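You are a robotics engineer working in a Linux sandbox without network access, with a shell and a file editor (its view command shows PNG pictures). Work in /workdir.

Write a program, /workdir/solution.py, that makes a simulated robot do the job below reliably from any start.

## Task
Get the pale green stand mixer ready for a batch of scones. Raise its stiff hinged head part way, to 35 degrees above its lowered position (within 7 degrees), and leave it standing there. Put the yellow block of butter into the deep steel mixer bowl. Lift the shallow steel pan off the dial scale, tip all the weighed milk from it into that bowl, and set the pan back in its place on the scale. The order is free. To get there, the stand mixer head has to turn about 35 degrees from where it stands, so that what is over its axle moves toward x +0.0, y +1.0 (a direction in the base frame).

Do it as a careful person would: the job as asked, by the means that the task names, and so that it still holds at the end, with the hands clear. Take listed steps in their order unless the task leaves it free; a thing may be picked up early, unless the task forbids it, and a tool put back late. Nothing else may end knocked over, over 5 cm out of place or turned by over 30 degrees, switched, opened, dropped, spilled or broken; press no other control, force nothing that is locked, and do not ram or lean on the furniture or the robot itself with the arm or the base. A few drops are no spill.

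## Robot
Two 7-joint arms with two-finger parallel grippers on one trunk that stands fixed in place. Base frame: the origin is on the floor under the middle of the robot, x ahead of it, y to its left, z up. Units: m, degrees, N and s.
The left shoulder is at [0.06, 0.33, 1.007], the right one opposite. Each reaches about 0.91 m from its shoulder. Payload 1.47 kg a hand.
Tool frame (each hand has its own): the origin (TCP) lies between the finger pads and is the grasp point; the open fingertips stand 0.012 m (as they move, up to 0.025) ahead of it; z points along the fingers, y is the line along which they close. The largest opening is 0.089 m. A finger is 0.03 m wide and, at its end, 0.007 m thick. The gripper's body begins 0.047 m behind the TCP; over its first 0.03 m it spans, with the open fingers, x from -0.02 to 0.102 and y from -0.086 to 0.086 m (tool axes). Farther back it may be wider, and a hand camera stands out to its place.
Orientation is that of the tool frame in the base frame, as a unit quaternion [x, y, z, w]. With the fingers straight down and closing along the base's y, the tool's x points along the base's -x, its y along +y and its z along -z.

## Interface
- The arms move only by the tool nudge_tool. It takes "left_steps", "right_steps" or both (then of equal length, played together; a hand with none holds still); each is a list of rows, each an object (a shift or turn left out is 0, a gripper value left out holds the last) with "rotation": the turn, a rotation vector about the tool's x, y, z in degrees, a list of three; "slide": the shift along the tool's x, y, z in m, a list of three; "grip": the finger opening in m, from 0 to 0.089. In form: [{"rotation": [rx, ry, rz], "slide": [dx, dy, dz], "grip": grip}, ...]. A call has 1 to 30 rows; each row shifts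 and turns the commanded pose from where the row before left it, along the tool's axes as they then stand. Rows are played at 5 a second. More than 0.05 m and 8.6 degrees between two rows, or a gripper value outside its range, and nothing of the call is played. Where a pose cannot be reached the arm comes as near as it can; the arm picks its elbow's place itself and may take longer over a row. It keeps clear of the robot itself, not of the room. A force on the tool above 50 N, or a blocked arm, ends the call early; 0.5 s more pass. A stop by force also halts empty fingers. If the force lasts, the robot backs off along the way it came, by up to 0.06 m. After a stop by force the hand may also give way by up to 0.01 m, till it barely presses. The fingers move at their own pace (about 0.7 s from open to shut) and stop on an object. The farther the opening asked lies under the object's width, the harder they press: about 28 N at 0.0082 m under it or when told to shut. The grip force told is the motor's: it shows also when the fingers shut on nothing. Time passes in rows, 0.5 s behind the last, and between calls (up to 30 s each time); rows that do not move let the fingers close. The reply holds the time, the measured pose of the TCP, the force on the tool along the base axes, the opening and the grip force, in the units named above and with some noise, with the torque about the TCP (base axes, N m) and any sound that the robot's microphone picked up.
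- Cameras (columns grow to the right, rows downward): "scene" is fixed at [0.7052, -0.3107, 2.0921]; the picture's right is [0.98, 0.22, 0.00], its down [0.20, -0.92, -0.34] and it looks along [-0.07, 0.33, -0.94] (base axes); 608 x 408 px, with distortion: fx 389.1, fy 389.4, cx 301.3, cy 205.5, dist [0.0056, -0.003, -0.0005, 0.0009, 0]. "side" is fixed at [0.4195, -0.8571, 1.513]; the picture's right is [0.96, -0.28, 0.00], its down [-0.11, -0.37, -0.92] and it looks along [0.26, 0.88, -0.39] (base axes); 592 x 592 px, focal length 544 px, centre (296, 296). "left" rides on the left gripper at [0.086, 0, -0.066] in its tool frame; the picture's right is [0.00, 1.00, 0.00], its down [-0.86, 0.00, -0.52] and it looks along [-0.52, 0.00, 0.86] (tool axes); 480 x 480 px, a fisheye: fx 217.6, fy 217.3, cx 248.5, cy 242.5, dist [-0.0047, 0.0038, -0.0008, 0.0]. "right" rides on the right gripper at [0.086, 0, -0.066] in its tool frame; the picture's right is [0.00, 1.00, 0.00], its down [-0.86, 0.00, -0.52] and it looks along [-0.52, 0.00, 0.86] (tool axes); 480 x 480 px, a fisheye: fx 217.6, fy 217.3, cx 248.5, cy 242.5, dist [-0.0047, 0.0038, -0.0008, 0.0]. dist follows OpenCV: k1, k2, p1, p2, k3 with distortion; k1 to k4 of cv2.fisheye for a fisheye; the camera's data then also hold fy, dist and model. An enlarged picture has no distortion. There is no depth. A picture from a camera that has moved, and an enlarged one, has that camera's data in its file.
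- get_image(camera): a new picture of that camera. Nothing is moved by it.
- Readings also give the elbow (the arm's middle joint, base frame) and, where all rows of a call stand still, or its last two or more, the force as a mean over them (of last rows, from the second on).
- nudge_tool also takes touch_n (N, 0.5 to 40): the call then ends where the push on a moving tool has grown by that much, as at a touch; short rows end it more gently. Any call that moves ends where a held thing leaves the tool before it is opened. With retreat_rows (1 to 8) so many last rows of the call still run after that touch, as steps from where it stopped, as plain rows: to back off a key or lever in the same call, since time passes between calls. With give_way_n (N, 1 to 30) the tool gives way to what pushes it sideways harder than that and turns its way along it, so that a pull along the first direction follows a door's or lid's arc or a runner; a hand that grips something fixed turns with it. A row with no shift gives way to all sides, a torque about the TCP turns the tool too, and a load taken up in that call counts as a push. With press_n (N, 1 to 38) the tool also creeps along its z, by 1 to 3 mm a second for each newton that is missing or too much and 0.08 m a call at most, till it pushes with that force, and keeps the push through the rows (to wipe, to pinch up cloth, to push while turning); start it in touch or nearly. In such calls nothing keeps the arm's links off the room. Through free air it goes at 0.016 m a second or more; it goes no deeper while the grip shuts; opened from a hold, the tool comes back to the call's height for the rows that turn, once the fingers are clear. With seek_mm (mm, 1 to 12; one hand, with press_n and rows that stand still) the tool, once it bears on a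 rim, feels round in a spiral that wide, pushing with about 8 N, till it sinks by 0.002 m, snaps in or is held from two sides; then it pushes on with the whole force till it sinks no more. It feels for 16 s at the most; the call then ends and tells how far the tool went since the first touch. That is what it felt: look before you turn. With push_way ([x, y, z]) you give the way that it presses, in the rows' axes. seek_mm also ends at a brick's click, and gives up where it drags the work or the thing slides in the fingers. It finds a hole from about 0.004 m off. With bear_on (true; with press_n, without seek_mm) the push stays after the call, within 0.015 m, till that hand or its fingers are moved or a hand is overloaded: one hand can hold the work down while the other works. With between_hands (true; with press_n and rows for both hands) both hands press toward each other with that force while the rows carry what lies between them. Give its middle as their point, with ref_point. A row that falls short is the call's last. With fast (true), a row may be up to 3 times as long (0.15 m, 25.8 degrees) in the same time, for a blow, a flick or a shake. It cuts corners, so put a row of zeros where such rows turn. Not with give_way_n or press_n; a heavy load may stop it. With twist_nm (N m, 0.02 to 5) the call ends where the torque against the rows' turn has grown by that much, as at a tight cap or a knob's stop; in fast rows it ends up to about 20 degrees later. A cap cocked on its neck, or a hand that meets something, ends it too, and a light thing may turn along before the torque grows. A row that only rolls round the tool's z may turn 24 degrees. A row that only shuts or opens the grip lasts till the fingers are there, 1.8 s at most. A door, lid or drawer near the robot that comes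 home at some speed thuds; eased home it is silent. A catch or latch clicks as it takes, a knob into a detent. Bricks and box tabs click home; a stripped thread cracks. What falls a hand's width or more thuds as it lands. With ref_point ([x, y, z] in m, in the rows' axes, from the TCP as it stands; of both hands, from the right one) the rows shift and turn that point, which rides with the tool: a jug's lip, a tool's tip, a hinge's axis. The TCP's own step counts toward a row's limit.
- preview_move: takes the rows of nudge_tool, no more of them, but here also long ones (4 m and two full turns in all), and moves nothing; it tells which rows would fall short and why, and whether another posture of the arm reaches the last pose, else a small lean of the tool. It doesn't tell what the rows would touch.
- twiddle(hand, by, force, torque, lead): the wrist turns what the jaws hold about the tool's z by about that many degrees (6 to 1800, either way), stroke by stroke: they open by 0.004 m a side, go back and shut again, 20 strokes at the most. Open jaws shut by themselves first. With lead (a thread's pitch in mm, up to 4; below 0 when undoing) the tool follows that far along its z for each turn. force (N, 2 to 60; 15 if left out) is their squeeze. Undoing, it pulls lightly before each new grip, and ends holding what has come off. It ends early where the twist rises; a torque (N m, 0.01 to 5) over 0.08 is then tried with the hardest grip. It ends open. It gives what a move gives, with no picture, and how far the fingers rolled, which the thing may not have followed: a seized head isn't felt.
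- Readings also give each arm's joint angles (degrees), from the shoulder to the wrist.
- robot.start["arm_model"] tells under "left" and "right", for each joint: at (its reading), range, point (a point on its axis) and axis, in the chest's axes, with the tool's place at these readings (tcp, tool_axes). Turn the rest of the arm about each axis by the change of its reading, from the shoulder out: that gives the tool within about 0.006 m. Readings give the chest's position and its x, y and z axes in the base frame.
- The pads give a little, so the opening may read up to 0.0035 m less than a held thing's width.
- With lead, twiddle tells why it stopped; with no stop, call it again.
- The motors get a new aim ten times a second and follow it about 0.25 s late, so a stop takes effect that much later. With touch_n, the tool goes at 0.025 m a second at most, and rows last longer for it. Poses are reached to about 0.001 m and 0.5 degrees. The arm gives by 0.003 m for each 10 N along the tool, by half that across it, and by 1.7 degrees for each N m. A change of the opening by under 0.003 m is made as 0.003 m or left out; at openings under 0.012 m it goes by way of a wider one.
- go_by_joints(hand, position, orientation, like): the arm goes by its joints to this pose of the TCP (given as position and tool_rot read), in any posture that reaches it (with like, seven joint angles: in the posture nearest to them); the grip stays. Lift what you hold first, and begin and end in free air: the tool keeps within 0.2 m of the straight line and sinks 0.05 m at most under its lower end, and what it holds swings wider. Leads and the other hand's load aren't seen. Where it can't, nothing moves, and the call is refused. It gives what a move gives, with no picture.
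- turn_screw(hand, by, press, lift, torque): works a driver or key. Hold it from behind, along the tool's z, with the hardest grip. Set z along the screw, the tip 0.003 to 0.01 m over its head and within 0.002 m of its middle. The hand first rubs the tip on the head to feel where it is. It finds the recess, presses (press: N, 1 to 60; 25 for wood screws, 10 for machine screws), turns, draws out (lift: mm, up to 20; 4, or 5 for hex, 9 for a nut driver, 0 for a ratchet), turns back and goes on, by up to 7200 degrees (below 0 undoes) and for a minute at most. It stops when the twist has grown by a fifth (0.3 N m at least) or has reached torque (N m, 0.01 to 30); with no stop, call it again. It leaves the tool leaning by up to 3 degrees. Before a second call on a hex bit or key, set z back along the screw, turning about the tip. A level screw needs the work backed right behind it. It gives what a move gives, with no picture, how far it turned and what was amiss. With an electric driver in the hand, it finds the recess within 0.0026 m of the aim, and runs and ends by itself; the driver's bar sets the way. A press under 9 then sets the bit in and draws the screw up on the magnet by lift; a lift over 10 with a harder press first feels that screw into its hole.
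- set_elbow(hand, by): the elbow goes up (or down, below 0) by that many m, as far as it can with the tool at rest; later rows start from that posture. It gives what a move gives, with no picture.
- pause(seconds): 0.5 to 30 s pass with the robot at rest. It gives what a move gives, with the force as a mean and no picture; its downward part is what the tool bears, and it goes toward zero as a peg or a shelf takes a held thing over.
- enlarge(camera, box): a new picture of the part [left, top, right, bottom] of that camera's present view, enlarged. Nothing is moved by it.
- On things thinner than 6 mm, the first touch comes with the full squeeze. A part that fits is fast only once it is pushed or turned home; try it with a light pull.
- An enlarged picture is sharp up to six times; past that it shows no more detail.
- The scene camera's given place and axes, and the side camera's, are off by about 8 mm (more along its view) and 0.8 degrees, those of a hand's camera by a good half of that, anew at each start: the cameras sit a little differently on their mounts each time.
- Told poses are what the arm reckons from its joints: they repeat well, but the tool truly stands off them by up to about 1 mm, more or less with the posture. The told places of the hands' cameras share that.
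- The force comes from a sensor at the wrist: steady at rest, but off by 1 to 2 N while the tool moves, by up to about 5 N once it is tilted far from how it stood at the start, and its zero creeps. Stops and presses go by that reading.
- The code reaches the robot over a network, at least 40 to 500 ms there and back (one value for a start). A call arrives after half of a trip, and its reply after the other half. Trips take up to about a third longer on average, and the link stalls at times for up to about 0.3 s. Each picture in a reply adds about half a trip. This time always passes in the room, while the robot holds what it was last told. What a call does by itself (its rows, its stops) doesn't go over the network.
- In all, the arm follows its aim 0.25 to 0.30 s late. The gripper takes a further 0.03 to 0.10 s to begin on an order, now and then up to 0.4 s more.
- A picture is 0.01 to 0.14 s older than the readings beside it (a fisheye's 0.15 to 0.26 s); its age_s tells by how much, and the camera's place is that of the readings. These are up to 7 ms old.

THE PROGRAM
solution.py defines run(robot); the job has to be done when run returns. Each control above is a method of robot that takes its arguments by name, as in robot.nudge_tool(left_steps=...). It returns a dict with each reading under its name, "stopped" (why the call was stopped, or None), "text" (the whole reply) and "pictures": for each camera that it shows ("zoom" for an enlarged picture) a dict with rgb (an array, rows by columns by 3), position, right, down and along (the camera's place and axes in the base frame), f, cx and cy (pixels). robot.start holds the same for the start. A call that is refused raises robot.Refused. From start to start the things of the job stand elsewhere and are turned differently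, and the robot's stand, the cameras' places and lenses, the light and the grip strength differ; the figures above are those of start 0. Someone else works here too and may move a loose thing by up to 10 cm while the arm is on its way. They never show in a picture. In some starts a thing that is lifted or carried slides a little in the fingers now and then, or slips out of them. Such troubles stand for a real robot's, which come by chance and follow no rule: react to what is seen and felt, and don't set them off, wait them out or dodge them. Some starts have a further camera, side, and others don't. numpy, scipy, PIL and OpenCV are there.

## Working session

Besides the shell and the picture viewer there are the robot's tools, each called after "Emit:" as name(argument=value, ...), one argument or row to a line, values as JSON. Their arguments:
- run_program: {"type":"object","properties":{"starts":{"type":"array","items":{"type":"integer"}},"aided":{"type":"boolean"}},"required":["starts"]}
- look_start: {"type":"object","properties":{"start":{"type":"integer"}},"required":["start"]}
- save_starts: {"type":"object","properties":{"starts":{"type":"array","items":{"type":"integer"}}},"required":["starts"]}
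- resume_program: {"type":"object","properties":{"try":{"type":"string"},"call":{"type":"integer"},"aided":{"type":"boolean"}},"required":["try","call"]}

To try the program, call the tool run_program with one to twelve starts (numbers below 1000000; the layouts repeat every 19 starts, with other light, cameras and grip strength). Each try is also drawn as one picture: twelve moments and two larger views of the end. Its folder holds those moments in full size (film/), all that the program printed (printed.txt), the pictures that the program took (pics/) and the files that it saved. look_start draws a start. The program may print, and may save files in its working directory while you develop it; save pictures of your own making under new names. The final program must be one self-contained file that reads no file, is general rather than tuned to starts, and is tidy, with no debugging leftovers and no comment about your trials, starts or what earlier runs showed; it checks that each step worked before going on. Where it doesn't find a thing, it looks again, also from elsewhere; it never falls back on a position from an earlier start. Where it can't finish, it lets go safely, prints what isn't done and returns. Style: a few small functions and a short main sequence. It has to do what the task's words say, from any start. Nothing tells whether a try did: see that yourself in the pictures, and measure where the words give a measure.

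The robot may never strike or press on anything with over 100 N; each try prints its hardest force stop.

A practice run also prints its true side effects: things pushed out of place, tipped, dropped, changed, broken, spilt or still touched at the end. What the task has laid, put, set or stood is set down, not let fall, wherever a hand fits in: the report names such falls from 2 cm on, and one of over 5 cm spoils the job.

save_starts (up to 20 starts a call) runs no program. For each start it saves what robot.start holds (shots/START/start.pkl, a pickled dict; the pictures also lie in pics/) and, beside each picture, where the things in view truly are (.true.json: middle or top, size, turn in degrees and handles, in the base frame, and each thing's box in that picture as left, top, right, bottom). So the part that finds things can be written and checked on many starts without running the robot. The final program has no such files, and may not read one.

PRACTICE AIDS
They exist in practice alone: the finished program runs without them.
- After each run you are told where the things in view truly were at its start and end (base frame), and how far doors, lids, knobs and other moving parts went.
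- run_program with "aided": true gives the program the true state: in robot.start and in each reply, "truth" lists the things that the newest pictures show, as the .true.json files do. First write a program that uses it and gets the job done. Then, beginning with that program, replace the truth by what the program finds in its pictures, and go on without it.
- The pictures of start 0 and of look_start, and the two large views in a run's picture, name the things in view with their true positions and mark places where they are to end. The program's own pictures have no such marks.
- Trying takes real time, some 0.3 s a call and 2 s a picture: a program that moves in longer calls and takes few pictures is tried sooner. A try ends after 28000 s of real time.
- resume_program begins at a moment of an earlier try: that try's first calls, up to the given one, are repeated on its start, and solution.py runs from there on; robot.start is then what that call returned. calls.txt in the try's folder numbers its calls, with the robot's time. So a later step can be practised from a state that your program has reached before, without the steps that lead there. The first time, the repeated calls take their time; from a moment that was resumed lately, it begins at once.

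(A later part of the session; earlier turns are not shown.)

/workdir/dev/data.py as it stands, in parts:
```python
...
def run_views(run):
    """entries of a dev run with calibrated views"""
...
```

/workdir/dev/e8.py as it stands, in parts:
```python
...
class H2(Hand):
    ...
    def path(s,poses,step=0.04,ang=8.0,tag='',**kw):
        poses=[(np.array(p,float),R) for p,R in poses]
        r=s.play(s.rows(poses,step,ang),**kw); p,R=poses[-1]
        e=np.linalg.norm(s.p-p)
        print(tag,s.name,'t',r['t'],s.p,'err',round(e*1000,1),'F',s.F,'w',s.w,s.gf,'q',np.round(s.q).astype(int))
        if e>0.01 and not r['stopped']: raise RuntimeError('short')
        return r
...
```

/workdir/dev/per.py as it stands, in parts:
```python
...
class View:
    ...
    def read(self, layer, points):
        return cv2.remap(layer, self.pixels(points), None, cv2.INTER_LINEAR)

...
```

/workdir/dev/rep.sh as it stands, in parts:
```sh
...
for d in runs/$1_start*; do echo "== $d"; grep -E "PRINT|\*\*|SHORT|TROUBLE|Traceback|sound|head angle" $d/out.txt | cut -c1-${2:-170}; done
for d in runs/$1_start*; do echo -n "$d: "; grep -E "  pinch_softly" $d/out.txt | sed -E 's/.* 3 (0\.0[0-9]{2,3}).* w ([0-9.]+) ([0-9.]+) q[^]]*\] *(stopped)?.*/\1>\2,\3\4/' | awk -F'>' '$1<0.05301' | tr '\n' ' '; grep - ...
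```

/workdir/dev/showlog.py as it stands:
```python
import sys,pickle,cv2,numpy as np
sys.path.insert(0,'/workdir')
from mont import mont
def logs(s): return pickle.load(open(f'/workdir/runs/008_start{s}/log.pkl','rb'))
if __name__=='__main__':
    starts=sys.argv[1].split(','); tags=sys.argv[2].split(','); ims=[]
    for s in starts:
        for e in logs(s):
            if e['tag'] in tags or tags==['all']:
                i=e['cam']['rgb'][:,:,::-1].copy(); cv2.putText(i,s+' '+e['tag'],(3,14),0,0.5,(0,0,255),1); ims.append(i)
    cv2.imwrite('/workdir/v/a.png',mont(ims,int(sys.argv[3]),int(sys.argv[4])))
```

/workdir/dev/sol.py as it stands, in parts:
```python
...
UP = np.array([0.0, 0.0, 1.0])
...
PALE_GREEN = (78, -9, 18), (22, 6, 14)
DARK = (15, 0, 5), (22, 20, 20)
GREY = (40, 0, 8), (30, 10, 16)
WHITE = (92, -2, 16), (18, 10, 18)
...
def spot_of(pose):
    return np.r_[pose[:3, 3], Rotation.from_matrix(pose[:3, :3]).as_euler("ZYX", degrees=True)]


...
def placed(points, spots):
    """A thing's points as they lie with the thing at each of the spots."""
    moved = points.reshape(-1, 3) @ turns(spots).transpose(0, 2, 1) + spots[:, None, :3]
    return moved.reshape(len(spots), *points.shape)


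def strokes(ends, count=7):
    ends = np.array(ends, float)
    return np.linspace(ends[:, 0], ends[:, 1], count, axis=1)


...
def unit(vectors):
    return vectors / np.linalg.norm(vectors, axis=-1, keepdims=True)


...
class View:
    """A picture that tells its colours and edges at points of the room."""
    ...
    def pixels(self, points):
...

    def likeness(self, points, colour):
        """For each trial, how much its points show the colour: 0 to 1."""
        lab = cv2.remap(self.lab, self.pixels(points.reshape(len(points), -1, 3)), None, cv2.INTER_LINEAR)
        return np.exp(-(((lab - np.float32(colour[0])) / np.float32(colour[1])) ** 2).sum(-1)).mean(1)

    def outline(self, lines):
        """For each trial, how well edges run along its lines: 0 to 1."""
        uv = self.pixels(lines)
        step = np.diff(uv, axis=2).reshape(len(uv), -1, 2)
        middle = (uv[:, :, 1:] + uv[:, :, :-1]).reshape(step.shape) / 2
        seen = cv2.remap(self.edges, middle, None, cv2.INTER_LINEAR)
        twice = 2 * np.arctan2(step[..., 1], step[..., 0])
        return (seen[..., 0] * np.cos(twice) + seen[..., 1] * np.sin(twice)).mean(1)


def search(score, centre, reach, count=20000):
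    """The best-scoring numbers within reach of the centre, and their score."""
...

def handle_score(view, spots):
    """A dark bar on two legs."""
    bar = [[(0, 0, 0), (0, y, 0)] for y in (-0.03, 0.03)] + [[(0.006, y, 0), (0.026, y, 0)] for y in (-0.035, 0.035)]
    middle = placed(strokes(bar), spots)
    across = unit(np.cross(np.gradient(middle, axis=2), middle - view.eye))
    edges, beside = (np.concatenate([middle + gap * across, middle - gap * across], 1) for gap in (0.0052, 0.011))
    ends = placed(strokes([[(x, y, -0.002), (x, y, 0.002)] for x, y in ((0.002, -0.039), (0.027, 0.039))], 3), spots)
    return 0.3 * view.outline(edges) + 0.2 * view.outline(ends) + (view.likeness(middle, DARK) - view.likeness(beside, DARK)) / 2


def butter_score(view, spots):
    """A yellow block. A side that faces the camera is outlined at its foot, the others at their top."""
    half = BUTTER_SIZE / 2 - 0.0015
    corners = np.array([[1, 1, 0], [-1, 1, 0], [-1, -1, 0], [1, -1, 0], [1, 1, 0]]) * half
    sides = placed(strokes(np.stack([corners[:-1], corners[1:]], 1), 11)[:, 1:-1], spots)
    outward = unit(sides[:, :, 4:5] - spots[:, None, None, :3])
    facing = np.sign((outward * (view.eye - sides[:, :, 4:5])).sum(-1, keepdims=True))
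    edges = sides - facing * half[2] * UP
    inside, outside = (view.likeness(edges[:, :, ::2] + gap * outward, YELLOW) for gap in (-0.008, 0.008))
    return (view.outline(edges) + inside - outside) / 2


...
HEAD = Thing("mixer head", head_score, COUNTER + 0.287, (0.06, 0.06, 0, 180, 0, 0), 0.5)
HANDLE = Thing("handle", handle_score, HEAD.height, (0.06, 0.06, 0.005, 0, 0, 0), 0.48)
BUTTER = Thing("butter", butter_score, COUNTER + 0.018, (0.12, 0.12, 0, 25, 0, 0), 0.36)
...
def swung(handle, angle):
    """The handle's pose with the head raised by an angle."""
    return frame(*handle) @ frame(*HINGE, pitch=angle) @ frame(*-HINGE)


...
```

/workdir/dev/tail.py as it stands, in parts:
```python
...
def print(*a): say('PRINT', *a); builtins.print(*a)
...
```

View /workdir/v/a.png

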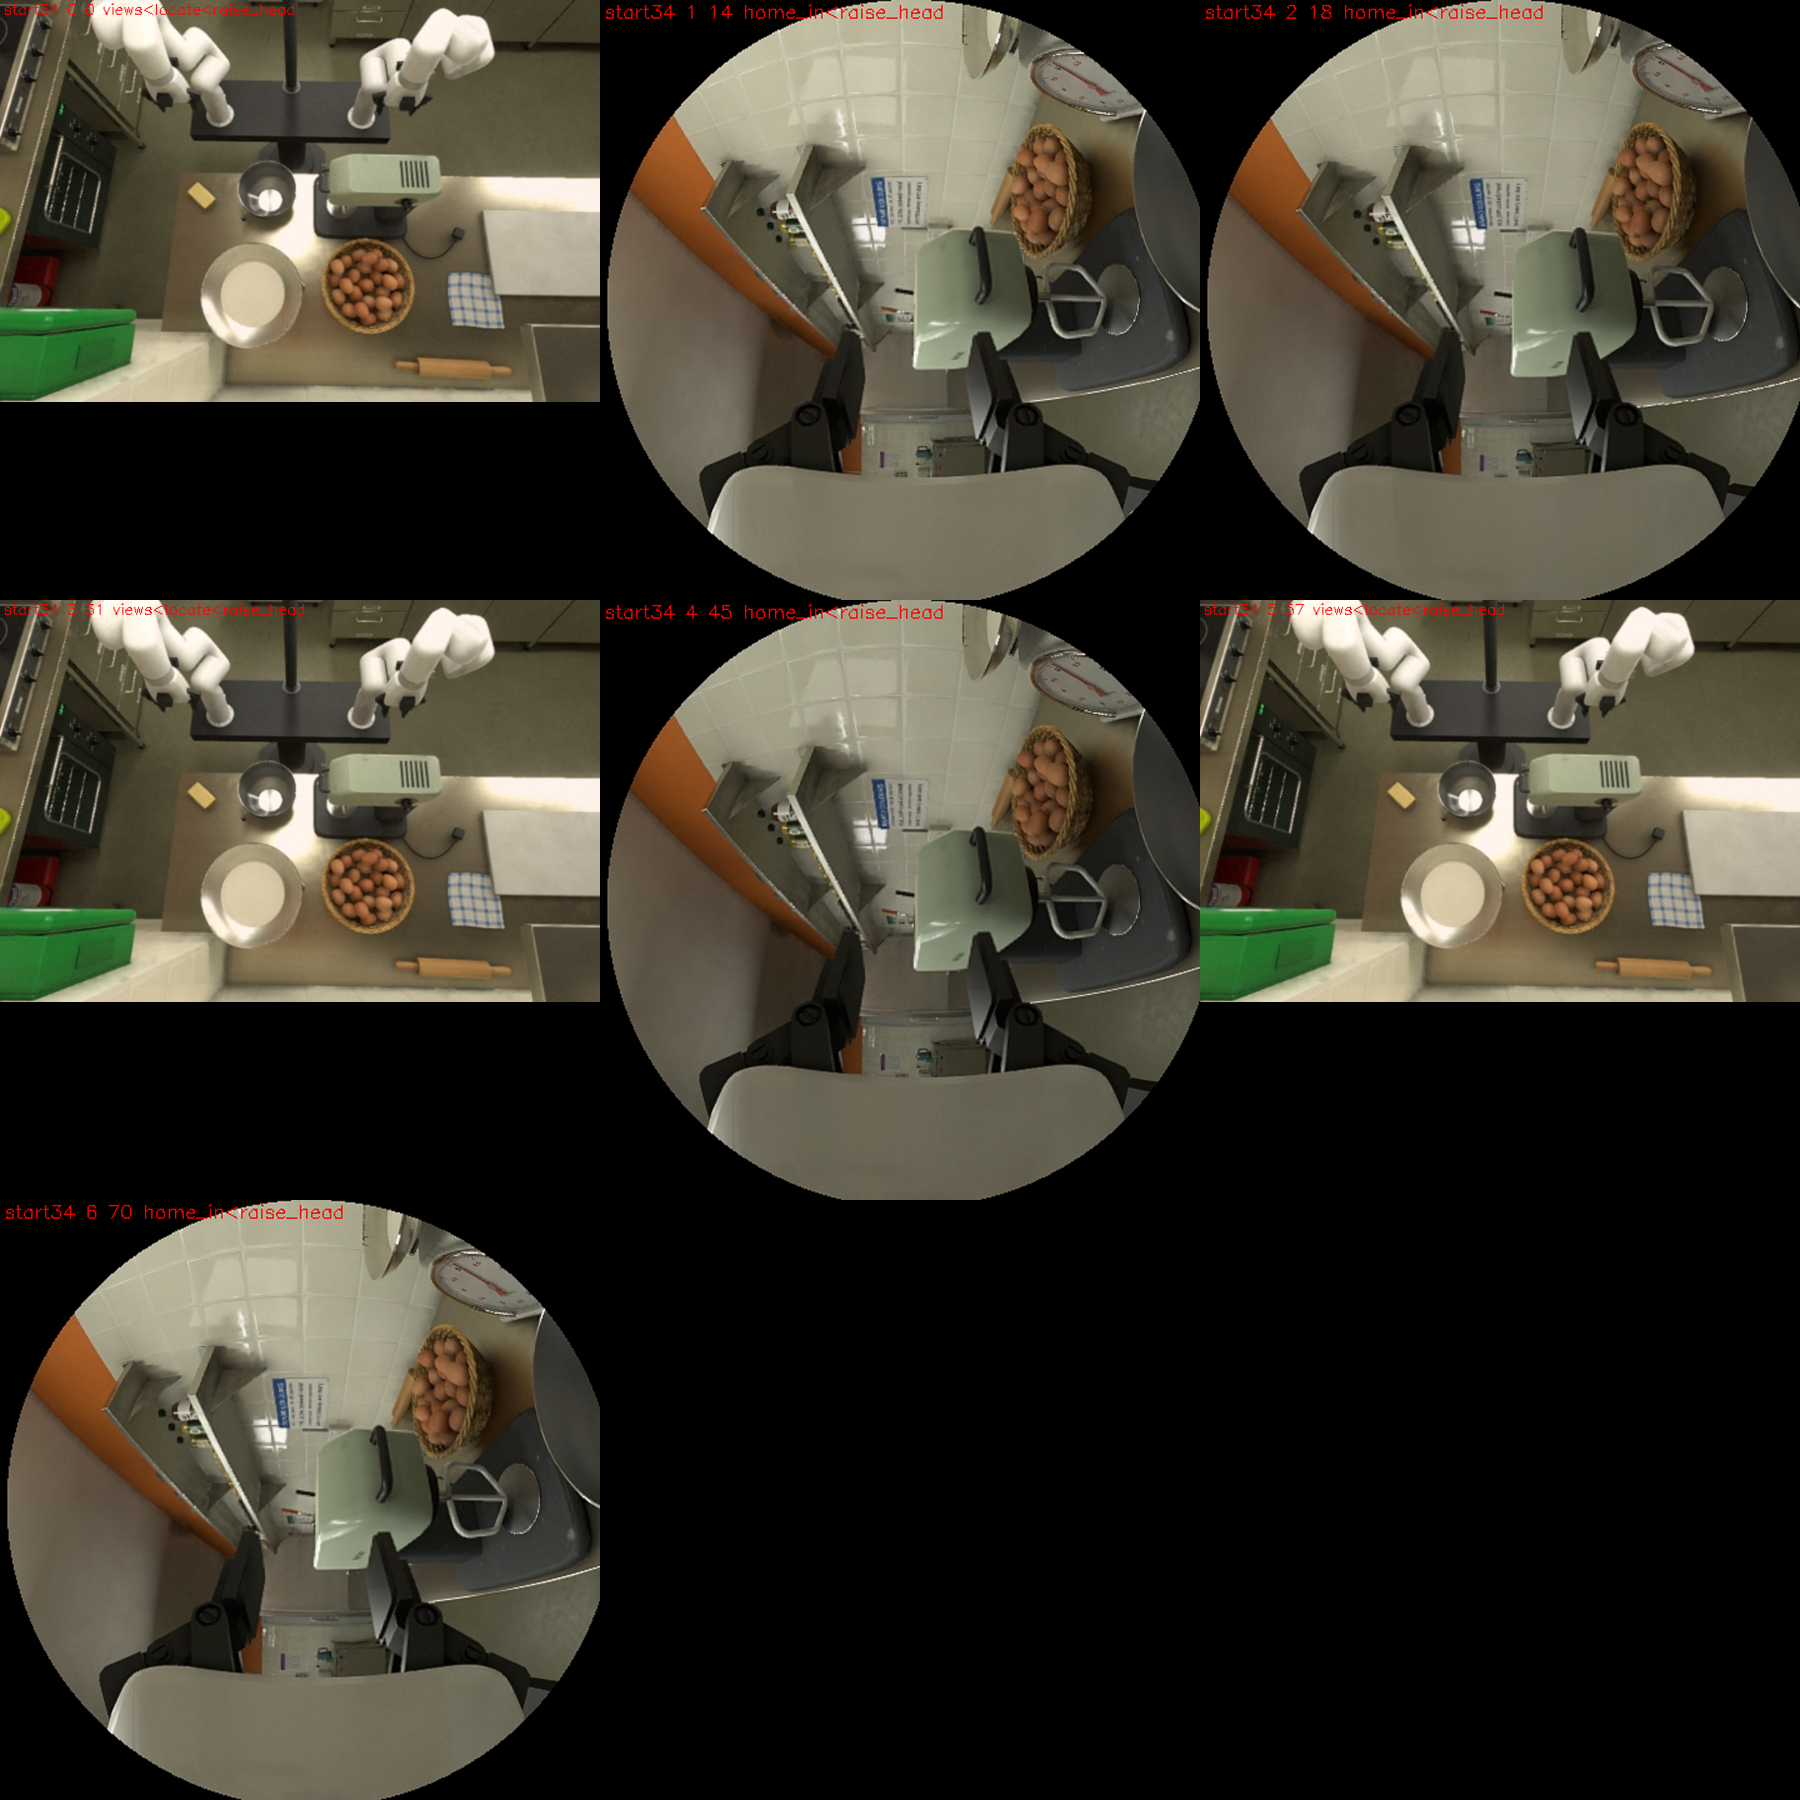

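```bash
cd /workdir; cat > dev/t17.py <<'E'
from data import *
def lightness(view, points):
    return cv2.remap(view.lab[...,0].copy(), view.pixels(points.reshape(len(points), -1, 3)), None, cv2.INTER_LINEAR)
def h2(view, spots):
    bar = [[(0, 0, 0), (0, y, 0)] for y in (-0.03, 0.03)] + [[(0.006, y, 0), (0.026, y, 0)] for y in (-0.035, 0.035)]
    middle = placed(strokes(bar), spots)
    across = unit(np.cross(np.gradient(middle, axis=2), middle - view.eye))
    edges = np.concatenate([middle + .0052 * across, middle - .0052 * across], 1)
    ends = placed(strokes([[(x, y, -0.002), (x, y, 0.002)] for x, y in ((0.002, -0.039), (0.027, 0.039))], 3), spots)
    dark=lightness(view,middle); light=np.minimum(lightness(view,middle+.011*across),lightness(view,middle-.011*across))
    con=np.clip((light-dark)/(light+1)*2,0,1).mean(1)
    return 0.3 * view.outline(edges) + 0.2 * view.outline(ends) + con / 2
for d in sorted(glob.glob('/workdir/runs/01[1-6]*')):
    run=os.path.basename(d)
    try: L=run_views(run)
    except Exception as ex: continue
    for e in L:
        if 'home_in<raise_head' in e['tag'] and e.get('fits'):
            T=e['truth']['stand mixer head']; b=np.cross(T['axis'],UP); tr=np.r_[T['handles'][0],np.degrees(np.arctan2(b[1],b[0])),0,0]
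            x=[f for f in e['fits'] if f[0]=='handle'][-1][1]
            v=View(e['cam'],e['err']); o=''
            for f in (handle_score,h2):
                g=lambda t:f(v,t)
                s,sc=search(g,x,HANDLE.reach)
                sec=search(lambda t:g(t)-(np.linalg.norm(t[:,:3]-s[:3],axis=1)<.025),x,(.1,.1,.005,0,0,0))[1]
                o+=f' | {(s[:3]-tr[:3])*1000} {sc:.2f} {sec:.2f}'
            print(run,'%.2f'%np.linalg.norm(e['pose'][:3,3]-tr[:3]),o,flush=True)
E
cd dev; timeout 550 python3 t17.py
```

```text
011_start0 0.17  | [ 0.7 -0.2 -0.7] 0.64 0.53 | [ 0.4 -2.5 -0.5] 0.70 0.59
011_start0 0.16  | [ 2.2  2.8 -1.4] 0.58 0.45 | [ 2.8  3.7 -2.8] 0.67 0.53
011_start0 0.10  | [16.1 19.7 -5.6] 0.52 0.48 | [16.3 20.  -6.9] 0.59 0.53
011_start0 0.15  | [ 1.7  2.3 -1.4] 0.59 0.45 | [ 3.3  4.4 -3.2] 0.67 0.54
011_start0 0.10  | [16.6 21.  -5.8] 0.52 0.51 | [16.7 21.2 -7.1] 0.59 0.56
011_start0 0.15  | [ 1.5  2.  -1.1] 0.59 0.46 | [ 2.5  3.5 -2.6] 0.67 0.54
011_start0 0.10  | [16.9 21.3 -6.2] 0.51 0.48 | [16.9 21.4 -7.4] 0.59 0.53
011_start0 0.16  | [ 1.2  1.  -1.3] 0.61 0.47 | [ 1.6  1.2 -2.1] 0.68 0.49
011_start0 0.10  | [17.3 21.9 -6. ] 0.52 0.50 | [17.6 22.1 -7.2] 0.59 0.56
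011_start0 0.17  | [ 0.  -1.4 -0. ] 0.62 0.51 | [ 1.1  0.1 -1.4] 0.70 0.59
011_start0 0.16  | [ 1.3  1.9 -1.6] 0.61 0.47 | [ 1.2  1.7 -2.3] 0.67 0.49
011_start0 0.10  | [16.4 20.3 -5.7] 0.52 0.49 | [16.5 20.4 -7. ] 0.59 0.55
011_start0 0.16  | [ 1.5  2.  -1.4] 0.61 0.48 | [ 1.4  1.7 -1.9] 0.68 0.49
011_start0 0.10  | [16.1 20.4 -5.6] 0.53 0.50 | [16.7 21.4 -7. ] 0.59 0.56
011_start0 0.16  | [ 1.3  1.1 -1.7] 0.61 0.48 | [ 2.   2.2 -2.8] 0.67 0.49
011_start0 0.10  | [16.9 21.6 -6. ] 0.52 0.52 | [17.1 21.8 -7.5] 0.59 0.57
011_start0 0.15  | [ 2.5  3.5 -2. ] 0.60 0.46 | [ 2.4  3.  -2.6] 0.67 0.52
011_start0 0.10  | [15.7 18.8 -5.2] 0.52 0.50 | [16.3 19.8 -6.7] 0.59 0.56
011_start0 0.17  | [-0.4 -1.8  0. ] 0.61 0.51 | [ 0.6 -0.6 -1.1] 0.69 0.58
011_start0 0.16  | [ 1.9  2.7 -1.7] 0.60 0.47 | [ 1.9  2.4 -2.2] 0.67 0.49
011_start0 0.10  | [15.5 17.3 -4.6] 0.51 0.48 | [16.  19.3 -6.6] 0.60 0.55
011_start0 0.15  | [ 1.4  0.7 -0.9] 0.59 0.46 | [ 1.2  0.2 -1.7] 0.67 0.48
011_start0 0.10  | [16.4 20.1 -5.7] 0.52 0.50 | [17.7 21.7 -7.4] 0.59 0.56
011_start0 0.16  | [ 1.2  1.4 -1.2] 0.59 0.46 | [ 1.2  1.4 -1.7] 0.67 0.49
011_start0 0.10  | [16.4 20.4 -5.8] 0.54 0.50 | [16.5 20.5 -6.8] 0.59 0.55
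011_start0 0.16  | [ 1.2  1.5 -1.3] 0.61 0.48 | [ 1.7  1.2 -2. ] 0.67 0.49
011_start0 0.10  | [16.7 21.6 -6. ] 0.52 0.49 | [16.7 21.6 -7.4] 0.59 0.55
012_start0 0.17  | [ 3.8  7.2 -2.8] 0.63 0.56 | [ 3.5  5.8 -3. ] 0.69 0.62
012_start0 0.15  | [ 0.8  1.  -0.8] 0.58 0.45 | [ 2.4  2.9 -2.5] 0.67 0.54
012_start1 0.16  | [ 2.9  4.7 -3.8] 0.62 0.45 | [ 2.1  2.8 -3.3] 0.66 0.48
012_start14 0.17  | [ 0.5  0.  -0.5] 0.55 0.44 | [ 1.7  1.5 -2.1] 0.67 0.55
013_start11 0.16  | [-0.8 -1.5 -1.8] 0.58 0.45 | [-1.  -1.6 -2. ] 0.66 0.46
013_start15 0.17  | [ 1.8  5.2 -4.6] 0.63 0.49 | [ 2.9  6.4 -5.5] 0.68 0.55
013_start17 0.16  | [ 0.9  3.8 -2.3] 0.59 0.45 | [-0.1  1.3 -1.9] 0.66 0.49
013_start2 0.16  | [ 3.2  3.9 -4.4] 0.58 0.49 | [ 3.4  4.3 -5.1] 0.65 0.58
013_start2 0.15  | [ 1.7  0.  -3.2] 0.59 0.46 | [ 3.5  2.2 -5.2] 0.66 0.55
013_start3 0.15  | [-4.8 -8.9  2.6] 0.55 0.45 | [-4.6 -8.2  1.7] 0.62 0.51
013_start3 0.17  | [ 0.5  3.5 -2. ] 0.56 0.46 | [ 1.8  5.7 -3.8] 0.65 0.53
013_start4 0.16  | [ 1.   4.1 -2.6] 0.59 0.45 | [ 0.8  3.7 -3.3] 0.67 0.48
013_start6 0.17  | [ 3.   6.2 -2.3] 0.62 0.48 | [ 3.   6.2 -2.9] 0.67 0.54
013_start6 0.15  | [ 2.9  6.9 -2.2] 0.58 0.45 | [ 3.   7.1 -3.3] 0.67 0.53
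013_start8 0.17  | [ 0.4  1.4 -1.6] 0.62 0.47 | [ 0.3  1.1 -1.8] 0.67 0.48
013_start8 0.16  | [-0.2  0.6 -0.9] 0.54 0.43 | [ 1.5  2.6 -2.9] 0.66 0.53
016_start1 0.16  | [ 3.   5.  -3.9] 0.62 0.44 | [ 3.   4.9 -4.1] 0.66 0.43
016_start11 0.16  | [ 0.7 -0.9 -1.9] 0.58 0.45 | [-0.3 -1.4 -2.1] 0.66 0.47
016_start15 0.17  | [ 1.3  4.5 -4.1] 0.63 0.49 | [ 0.9  3.7 -4. ] 0.69 0.53
016_start18 0.16  | [ 0.2  3.  -0.5] 0.60 0.47 | [ 2.2  5.5 -2.8] 0.71 0.60
016_start34 0.17  | [ 3.8  5.4 -4.2] 0.49 0.40 | [ 3.2  3.7 -4.7] 0.67 0.54
016_start34 0.15  | [ 2.9  3.2 -3.3] 0.43 0.33 | [ 3.8  5.1 -5.1] 0.65 0.53
016_start34 0.17  | [ 2.   1.6 -2.4] 0.40 0.31 | [ 5.   6.9 -5.7] 0.66 0.58
016_start34 0.17  | [ 1.4  0.4 -2.5] 0.46 0.37 | [ 5.4  7.  -6.3] 0.66 0.58
016_start4 0.16  | [ 1.1  3.1 -2.5] 0.58 0.45 | [ 1.4  3.7 -3.4] 0.66 0.48
```

```bash
cd /workdir; python3 - <<'E'
s=open('dev/sol.py').read()
old=s[s.index('def handle_score'):s.index('def butter_score')]
new='''def handle_score(view, spots):
    """A bar on two legs, darker than what lies on both sides of it."""
    bar = [[(0, 0, 0), (0, y, 0)] for y in (-0.03, 0.03)] + [[(0.006, y, 0), (0.026, y, 0)] for y in (-0.035, 0.035)]
    middle = placed(strokes(bar), spots)
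    across = unit(np.cross(np.gradient(middle, axis=2), middle - view.eye))
    edges = np.concatenate([middle + 0.0052 * across, middle - 0.0052 * across], 1)
    ends = placed(strokes([[(x, y, -0.002), (x, y, 0.002)] for x, y in ((0.002, -0.039), (0.027, 0.039))], 3), spots)
    left, dark, right = (view.colours(middle + gap * across)[..., 0] for gap in (-0.011, 0, 0.011))
    contrast = np.clip(1 - (dark + 1) / (np.minimum(left, right) + 1), 0, 0.5).mean(1)
    return 0.3 * view.outline(edges) + 0.2 * view.outline(ends) + contrast


'''
s=s.replace(old,new)
old=s[s.index('    def likeness'):s.index('    def outline')]
new='''    def colours(self, points):
        return cv2.remap(self.lab, self.pixels(points.reshape(len(points), -1, 3)), None, cv2.INTER_LINEAR)

    def likeness(self, points, colour):
        """For each trial, how much its points show the colour: 0 to 1."""
        return np.exp(-(((self.colours(points) - np.float32(colour[0])) / np.float32(colour[1])) ** 2).sum(-1)).mean(1)

'''
s=s.replace(old,new)
s=s.replace('DARK = (15, 0, 5), (22, 20, 20)\n','')
s=s.replace('(0.06, 0.06, 0.005, 0, 0, 0), 0.48)','(0.06, 0.06, 0.005, 0, 0, 0), 0.53)')
open('dev/sol.py','w').write(s)
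E
cat > dev/t18.py <<'E'
from data import *
for d in sorted(glob.glob('/workdir/runs/01[2-6]*')):
    run=os.path.basename(d)
    try: L=run_views(run)
    except Exception as ex: continue
    for e in L:
        if 'home_in<raise_head' in e['tag'] and e.get('fits'):
            x=[f for f in e['fits'] if f[0]=='handle'][-1][1]
            x=search(lambda t:handle_score(View(e['cam'],e['err']),t),x,HANDLE.reach)[0]
        if 'head_angle' in e['tag']:
            v=View(e['cam'],e['err']); angles = np.arange(-2, 52, 0.25)
            sc=handle_score(v,np.array([spot_of(swung(x,a)) for a in angles])); a=angles[sc.argmax()]
            print(run,a,e['truth']['stand mixer head'].get('now'),'%.2f %.2f'%(sc.max(),sc[abs(angles-a)>4].max()),flush=True)
E
cd dev; timeout 550 python3 t18.py
```

```text
012_start0 35.25 35.1 0.77 0.15
012_start1 34.75 34.7 0.72 0.15
012_start14 35.0 34.8 0.78 0.19
013_start11 34.5 34.1 0.77 0.20
013_start15 34.75 34.7 0.69 0.14
013_start17 34.75 34.6 0.76 0.16
013_start2 34.5 34.2 0.79 0.18
013_start3 35.0 35.1 0.81 0.16
013_start4 35.0 35.2 0.73 0.14
013_start6 35.0 35.3 0.75 0.14
013_start8 34.75 34.7 0.81 0.19
016_start1 34.75 34.9 0.71 0.17
016_start11 34.75 34.4 0.77 0.19
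016_start15 34.75 34.8 0.73 0.15
016_start18 35.0 35.2 0.75 0.16
016_start4 34.25 34.3 0.72 0.17
```

```bash
cd /workdir; cat dev/x2.py; for s in 15 4 18; do echo == $s; grep -E "pinch_softly|rise<take|\*\*" runs/016_start$s/out.txt | sed -E 's/ q \[[^]]*\]//' | cut -c1-200 | head -50; done
```

```text
def run(robot):
    hand = Hand(robot, "right")
    bowl, butter, pan = (locate(hand, thing) for thing in (BOWL, BUTTER, PAN))
    butter[3] = roomier_way(butter, bowl, pan)
    hand.glide(STANDBY)
    butter = home_in(hand, BUTTER, butter, over_butter, (0.19, 0.04, 0))
    for target in np.arange(0.053, 0.0499, -0.0005):
      out = []
      for rep in range(2):
        for w in (0.0093, 0.0062, 0.0031, 0):
            p = hand.width, hand.squeeze
            st = hand.play([{"grip": float(target + w)}, {}, {}])
        a = hand.width, hand.squeeze; hand.rest(0.5)
        out.append((p, a, (hand.width, hand.squeeze), 'STOP' * bool(st)))
      say('EXP %.4f' % target, *out)
      if hand.squeeze < 1.5 and target < .052: break
    hand.grip(0.07)
== 15
  83.6    pinch_softly<take_butter<put_butter 3 0.0623 at [0.5087, -0.3296, 0.9261] F [-0.2, 0.2, 0.6] w 0.0619 0.0   
  85.0    pinch_softly<take_butter<put_butter 3 0.059199999999999996 at [0.5087, -0.3297, 0.9261] F [0.0, 0.2, 0.6] w 0.0588 0.1   
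  86.3    pinch_softly<take_butter<put_butter 3 0.0561 at [0.5089, -0.3298, 0.9263] F [1.1, -0.5, 1.4] w 0.056 0.9   
  87.9    pinch_softly<take_butter<put_butter 3 0.053 at [0.5085, -0.3297, 0.926] F [-0.3, 0.1, 0.6] w 0.0528 0.3 stopped in row 3 (right hand): the held thing left the tool; the commanded pose is now
  90.6    pinch_softly<take_butter<put_butter 3 0.058499999999999996 at [0.5083, -0.3295, 0.9259] F [-0.2, -0.2, 0.6] w 0.0588 0.1   
  91.9    pinch_softly<take_butter<put_butter 3 0.0554 at [0.5083, -0.3294, 0.9259] F [0.0, 0.0, 0.5] w 0.0556 0.0   
  93.2    pinch_softly<take_butter<put_butter 3 0.0523 at [0.5083, -0.3294, 0.9259] F [-0.4, -0.1, 0.9] w 0.0528 0.0   
  95.9    pinch_softly<take_butter<put_butter 3 0.0578 at [0.5083, -0.3294, 0.9259] F [-0.1, -0.1, 0.2] w 0.0577 0.0   
  97.2    pinch_softly<take_butter<put_butter 3 0.0547 at [0.5083, -0.3294, 0.9259] F [-0.2, 0.0, 0.5] w 0.0549 0.1   
  98.5    pinch_softly<take_butter<put_butter 3 0.0516 at [0.5084, -0.3295, 0.9261] F [-0.3, -0.4, 1.3] w 0.0508 3.0   
 103.3    rise<take_butter<put_butter 14  at [0.5082, -0.3296, 1.1499] F [-0.2, 0.2, -1.8] w 0.0508 3.2   
 124.8   ** butter in hand [0.01  0.001 0.008] -> [0.013 0.001 0.012] yaw -150.0 tilt 16 tcp [ 0.501 -0.079  0.949]
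== 4
  86.2    pinch_softly<take_butter<put_butter 3 0.0623 at [0.7132, -0.3092, 0.9256] F [0.2, -0.1, -0.3] w 0.0621 0.1   
  87.6    pinch_softly<take_butter<put_butter 3 0.059199999999999996 at [0.7132, -0.3092, 0.9256] F [0.3, -0.3, -0.2] w 0.0589 0.1   
  89.0    pinch_softly<take_butter<put_butter 3 0.0561 at [0.7134, -0.3094, 0.9264] F [0.9, -1.1, 0.5] w 0.056 0.8   
  90.4    pinch_softly<take_butter<put_butter 3 0.053 at [0.7134, -0.3091, 0.9267] F [-0.3, 0.0, 0.5] w 0.0531 3.4   
  94.2    rise<take_butter<put_butter 14  at [0.7139, -0.3082, 1.0521] F [-0.3, 0.1, -0.3] w 0.052 0.1 stopped in row 8 (right hand): the held thing left the tool; the commanded pose is now the measur
  94.2 TROUBLE rise<take_butter<put_butter stopped in row 8 (right hand): the held thing left the tool; the commanded pose is now the measured one
 130.6    pinch_softly<take_butter<put_butter 3 0.0623 at [0.7102, -0.3104, 0.9259] F [0.2, -0.2, 0.2] w 0.0621 0.1   
 132.0    pinch_softly<take_butter<put_butter 3 0.059199999999999996 at [0.7102, -0.3104, 0.9259] F [0.1, -0.1, 0.0] w 0.0589 0.1   
 133.4    pinch_softly<take_butter<put_butter 3 0.0561 at [0.7104, -0.3107, 0.9262] F [0.8, -0.9, 0.5] w 0.056 1.1   
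 135.1    pinch_softly<take_butter<put_butter 3 0.053 at [0.7105, -0.3101, 0.9252] F [0.2, -0.1, -0.1] w 0.0552 0.1 stopped in row 3 (right hand): the held thing left the tool; the commanded pose is n
 138.0    pinch_softly<take_butter<put_butter 3 0.058499999999999996 at [0.7106, -0.3102, 0.9254] F [0.0, -0.2, -0.2] w 0.0589 0.1   
 139.4    pinch_softly<take_butter<put_butter 3 0.0554 at [0.7106, -0.3102, 0.9254] F [0.2, -0.2, -0.1] w 0.0557 0.0   
 140.8    pinch_softly<take_butter<put_butter 3 0.0523 at [0.7106, -0.3102, 0.9254] F [0.2, 0.0, -0.1] w 0.0528 0.7   
 143.7    pinch_softly<take_butter<put_butter 3 0.0578 at [0.7106, -0.3102, 0.9254] F [0.1, 0.0, -0.3] w 0.0579 0.1   
 145.1    pinch_softly<take_butter<put_butter 3 0.0547 at [0.7106, -0.3102, 0.9254] F [0.2, -0.1, -0.3] w 0.0547 0.2   
 146.8    pinch_softly<take_butter<put_butter 3 0.0516 at [0.7106, -0.3102, 0.9247] F [0.1, 0.0, -0.1] w 0.0541 0.0 stopped in row 3 (right hand): the held thing left the tool; the commanded pose is n
 149.7    pinch_softly<take_butter<put_butter 3 0.0571 at [0.7106, -0.3103, 0.9249] F [-0.1, 0.0, 0.2] w 0.0573 0.1   
 151.1    pinch_softly<take_butter<put_butter 3 0.054 at [0.7106, -0.3103, 0.9249] F [0.3, 0.0, -0.1] w 0.0544 0.0   
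 152.5    pinch_softly<take_butter<put_butter 3 0.0509 at [0.7106, -0.3103, 0.9251] F [0.1, -0.2, 0.4] w 0.0512 1.9   
 155.4    pinch_softly<take_butter<put_butter 3 0.0564 at [0.7106, -0.3103, 0.9251] F [0.2, 0.0, 0.0] w 0.056 0.1   
 156.8    pinch_softly<take_butter<put_butter 3 0.0533 at [0.7106, -0.3103, 0.925] F [0.0, -0.2, 0.0] w 0.0531 0.0   
 158.2    pinch_softly<take_butter<put_butter 3 0.0502 at [0.7106, -0.3103, 0.9252] F [-0.2, 0.1, 0.5] w 0.0509 2.1   
 161.1    pinch_softly<take_butter<put_butter 3 0.05569999999999999 at [0.7106, -0.3103, 0.9252] F [0.2, 0.1, -0.1] w 0.056 0.2   
 162.5    pinch_softly<take_butter<put_butter 3 0.052599999999999994 at [0.7106, -0.3102, 0.9242] F [0.2, 0.0, 0.0] w 0.0528 0.0   
 164.2    pinch_softly<take_butter<put_butter 3 0.049499999999999995 at [0.7106, -0.3104, 0.9249] F [0.0, 0.0, -0.2] w 0.0504 2.8 stopped in row 3 (right hand): the held thing left the tool; the comma
 167.1    pinch_softly<take_butter<put_butter 3 0.05499999999999999 at [0.7106, -0.3104, 0.9249] F [0.2, -0.1, -0.3] w 0.0552 0.0   
 168.5    pinch_softly<take_butter<put_butter 3 0.051899999999999995 at [0.7106, -0.3104, 0.9249] F [0.1, -0.4, -0.1] w 0.052 0.0   
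 170.2    pinch_softly<take_butter<put_butter 3 0.048799999999999996 at [0.7106, -0.3104, 0.9251] F [-0.2, -0.1, 0.6] w 0.0499 3.8 stopped in row 3 (right hand): the held thing left the tool; the comm
 174.2    rise<take_butter<put_butter 14  at [0.7105, -0.3103, 1.1013] F [0.1, 0.0, -0.5] w 0.0483 0.1 stopped in row 10 (right hand): the held thing left the tool; the commanded pose is now the measu
 174.2 TROUBLE rise<take_butter<put_butter stopped in row 10 (right hand): the held thing left the tool; the commanded pose is now the measured one
 210.6    pinch_softly<take_butter<put_butter 3 0.0623 at [0.6934, -0.3339, 0.9263] F [0.2, -0.1, -0.3] w 0.0624 0.0   
 212.0    pinch_softly<take_butter<put_butter 3 0.059199999999999996 at [0.6933, -0.3339, 0.9263] F [0.0, 0.2, -0.4] w 0.0592 0.1   
 213.4    pinch_softly<take_butter<put_butter 3 0.0561 at [0.6933, -0.3339, 0.9263] F [0.2, 0.2, -0.2] w 0.0563 0.0   
 214.8    pinch_softly<take_butter<put_butter 3 0.053 at [0.6934, -0.3342, 0.9264] F [0.6, -0.6, 0.1] w 0.0531 0.2   
 217.7    pinch_softly<take_butter<put_butter 3 0.058499999999999996 at [0.6933, -0.3337, 0.9263] F [0.2, 0.0, 0.2] w 0.0584 0.0   
 219.1    pinch_softly<take_butter<put_butter 3 0.0554 at [0.6934, -0.3337, 0.9263] F [0.3, 0.1, -0.2] w 0.0557 0.0   
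 220.5    pinch_softly<take_butter<put_butter 3 0.0523 at [0.6935, -0.334, 0.9265] F [0.9, -0.8, 0.1] w 0.0525 0.0   
 223.4    pinch_softly<take_butter<put_butter 3 0.0578 at [0.6933, -0.3335, 0.9262] F [0.2, 0.0, -0.2] w 0.0576 0.0   
 224.8    pinch_softly<take_butter<put_butter 3 0.0547 at [0.6933, -0.3336, 0.9262] F [0.4, 0.0, -0.2] w 0.0547 0.0   
 226.2    pinch_softly<take_butter<put_butter 3 0.0516 at [0.6934, -0.3337, 0.9264] F [0.4, -0.4, 0.2] w 0.052 0.3   
 229.1    pinch_softly<take_butter<put_butter 3 0.0571 at [0.6934, -0.3337, 0.9264] F [0.2, 0.2, -0.1] w 0.0568 0.1   
 230.5    pinch_softly<take_butter<put_butter 3 0.054 at [0.6934, -0.3337, 0.9264] F [0.0, -0.1, 0.0] w 0.0541 0.1   
 232.4    pinch_softly<take_butter<put_butter 3 0.0509 at [0.6929, -0.334, 0.9257] F [0.4, -0.1, -0.1] w 0.0509 0.1 stopped in row 3 (right hand): the held thing left the tool; the commanded pose is n
 235.3    pinch_softly<take_butter<put_butter 3 0.0564 at [0.693, -0.334, 0.9258] F [0.1, -0.1, -0.3] w 0.056 0.0   
 236.7    pinch_softly<take_butter<put_butter 3 0.0533 at [0.693, -0.334, 0.9258] F [0.1, 0.1, 0.0] w 0.0531 0.1   
 238.1    pinch_softly<take_butter<put_butter 3 0.0502 at [0.693, -0.334, 0.9259] F [0.4, 0.2, 0.1] w 0.0504 1.2   
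 241.0    pinch_softly<take_butter<put_butter 3 0.05569999999999999 at [0.693, -0.334, 0.9259] F [0.3, -0.1, -0.1] w 0.0557 0.1   
 242.4    pinch_softly<take_butter<put_butter 3 0.052599999999999994 at [0.693, -0.334, 0.9259] F [0.1, -0.1, -0.1] w 0.0525 0.1   
 244.1    pinch_softly<take_butter<put_butter 3 0.049499999999999995 at [0.693, -0.334, 0.9249] F [0.4, 0.2, -0.1] w 0.052 0.0 stopped in row 3 (right hand): the held thing left the tool; the commande
 247.0    pinch_softly<take_butter<put_butter 3 0.05499999999999999 at [0.693, -0.334, 0.925] F [0.3, 0.2, -0.1] w 0.0552 0.1   
== 18
  82.0    pinch_softly<take_butter<put_butter 3 0.0623 at [0.5125, -0.2116, 0.9256] F [-0.1, 0.0, 0.0] w 0.0621 0.1   
  83.3    pinch_softly<take_butter<put_butter 3 0.059199999999999996 at [0.5125, -0.2116, 0.9256] F [-0.1, 0.0, 0.0] w 0.0589 0.0   
  84.6    pinch_softly<take_butter<put_butter 3 0.0561 at [0.5126, -0.2115, 0.9256] F [0.2, 0.3, 0.1] w 0.0559 0.1   
  86.0    pinch_softly<take_butter<put_butter 3 0.053 at [0.5126, -0.2115, 0.9259] F [-0.1, 0.2, 0.8] w 0.0536 2.1   
  88.7    pinch_softly<take_butter<put_butter 3 0.058499999999999996 at [0.5124, -0.2115, 0.9257] F [-0.1, 0.0, -0.2] w 0.0589 0.1   
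  90.0    pinch_softly<take_butter<put_butter 3 0.0554 at [0.5124, -0.2115, 0.9257] F [-0.2, -0.1, 0.0] w 0.0557 0.0   
  91.8    pinch_softly<take_butter<put_butter 3 0.0523 at [0.5123, -0.2114, 0.9258] F [-0.3, 0.0, -0.1] w 0.0529 0.7 stopped in row 3 (right hand): the held thing left the tool; the commanded pose is 
  94.5    pinch_softly<take_butter<put_butter 3 0.0578 at [0.5123, -0.2115, 0.9258] F [-0.1, 0.1, 0.0] w 0.058 0.1   
  95.8    pinch_softly<take_butter<put_butter 3 0.0547 at [0.5123, -0.2114, 0.9258] F [-0.1, 0.1, 0.1] w 0.0547 0.1   
  97.5    pinch_softly<take_butter<put_butter 3 0.0516 at [0.5122, -0.2114, 0.9259] F [0.2, 0.4, -0.1] w 0.0515 0.0 stopped in row 3 (right hand): the held thing left the tool; the commanded pose is n
 100.0    pinch_softly<take_butter<put_butter 3 0.0571 at [0.5122, -0.2113, 0.9259] F [-0.1, 0.1, 0.1] w 0.0568 0.1   
 101.4    pinch_softly<take_butter<put_butter 3 0.054 at [0.5122, -0.2113, 0.9259] F [0.0, 0.0, 0.1] w 0.0541 0.2   
 102.7    pinch_softly<take_butter<put_butter 3 0.0509 at [0.5122, -0.2113, 0.926] F [-0.1, 0.0, 0.5] w 0.0515 1.5   
 105.4    pinch_softly<take_butter<put_butter 3 0.0564 at [0.5122, -0.2113, 0.9261] F [0.0, 0.1, 0.1] w 0.0564 0.1   
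 106.8    pinch_softly<take_butter<put_butter 3 0.0533 at [0.5122, -0.2113, 0.926] F [0.0, 0.0, 0.1] w 0.0536 0.1   
 108.4    pinch_softly<take_butter<put_butter 3 0.0502 at [0.5121, -0.2113, 0.9264] F [0.3, 0.2, -1.2] w 0.0513 2.2 stopped in row 3 (right hand): the held thing left the tool; the commanded pose is n
 111.1    pinch_softly<take_butter<put_butter 3 0.05569999999999999 at [0.512, -0.2113, 0.9263] F [0.1, 0.1, 0.1] w 0.0557 0.0   
 112.4    pinch_softly<take_butter<put_butter 3 0.052599999999999994 at [0.512, -0.2113, 0.9264] F [0.2, 0.0, 0.0] w 0.0529 0.1   
 114.3    pinch_softly<take_butter<put_butter 3 0.049499999999999995 at [0.512, -0.2114, 0.9265] F [0.2, -0.1, 0.0] w 0.0504 3.1   
 119.1    rise<take_butter<put_butter 14  at [0.512, -0.2115, 1.1496] F [-0.1, 0.2, -2.1] w 0.0504 3.0   
 137.3   ** butter in hand [ 0.008 -0.001  0.009] -> [ 0.012 -0.     0.01 ] yaw -145.0 tilt 16 tcp [ 0.48  -0.037  0.949]
```

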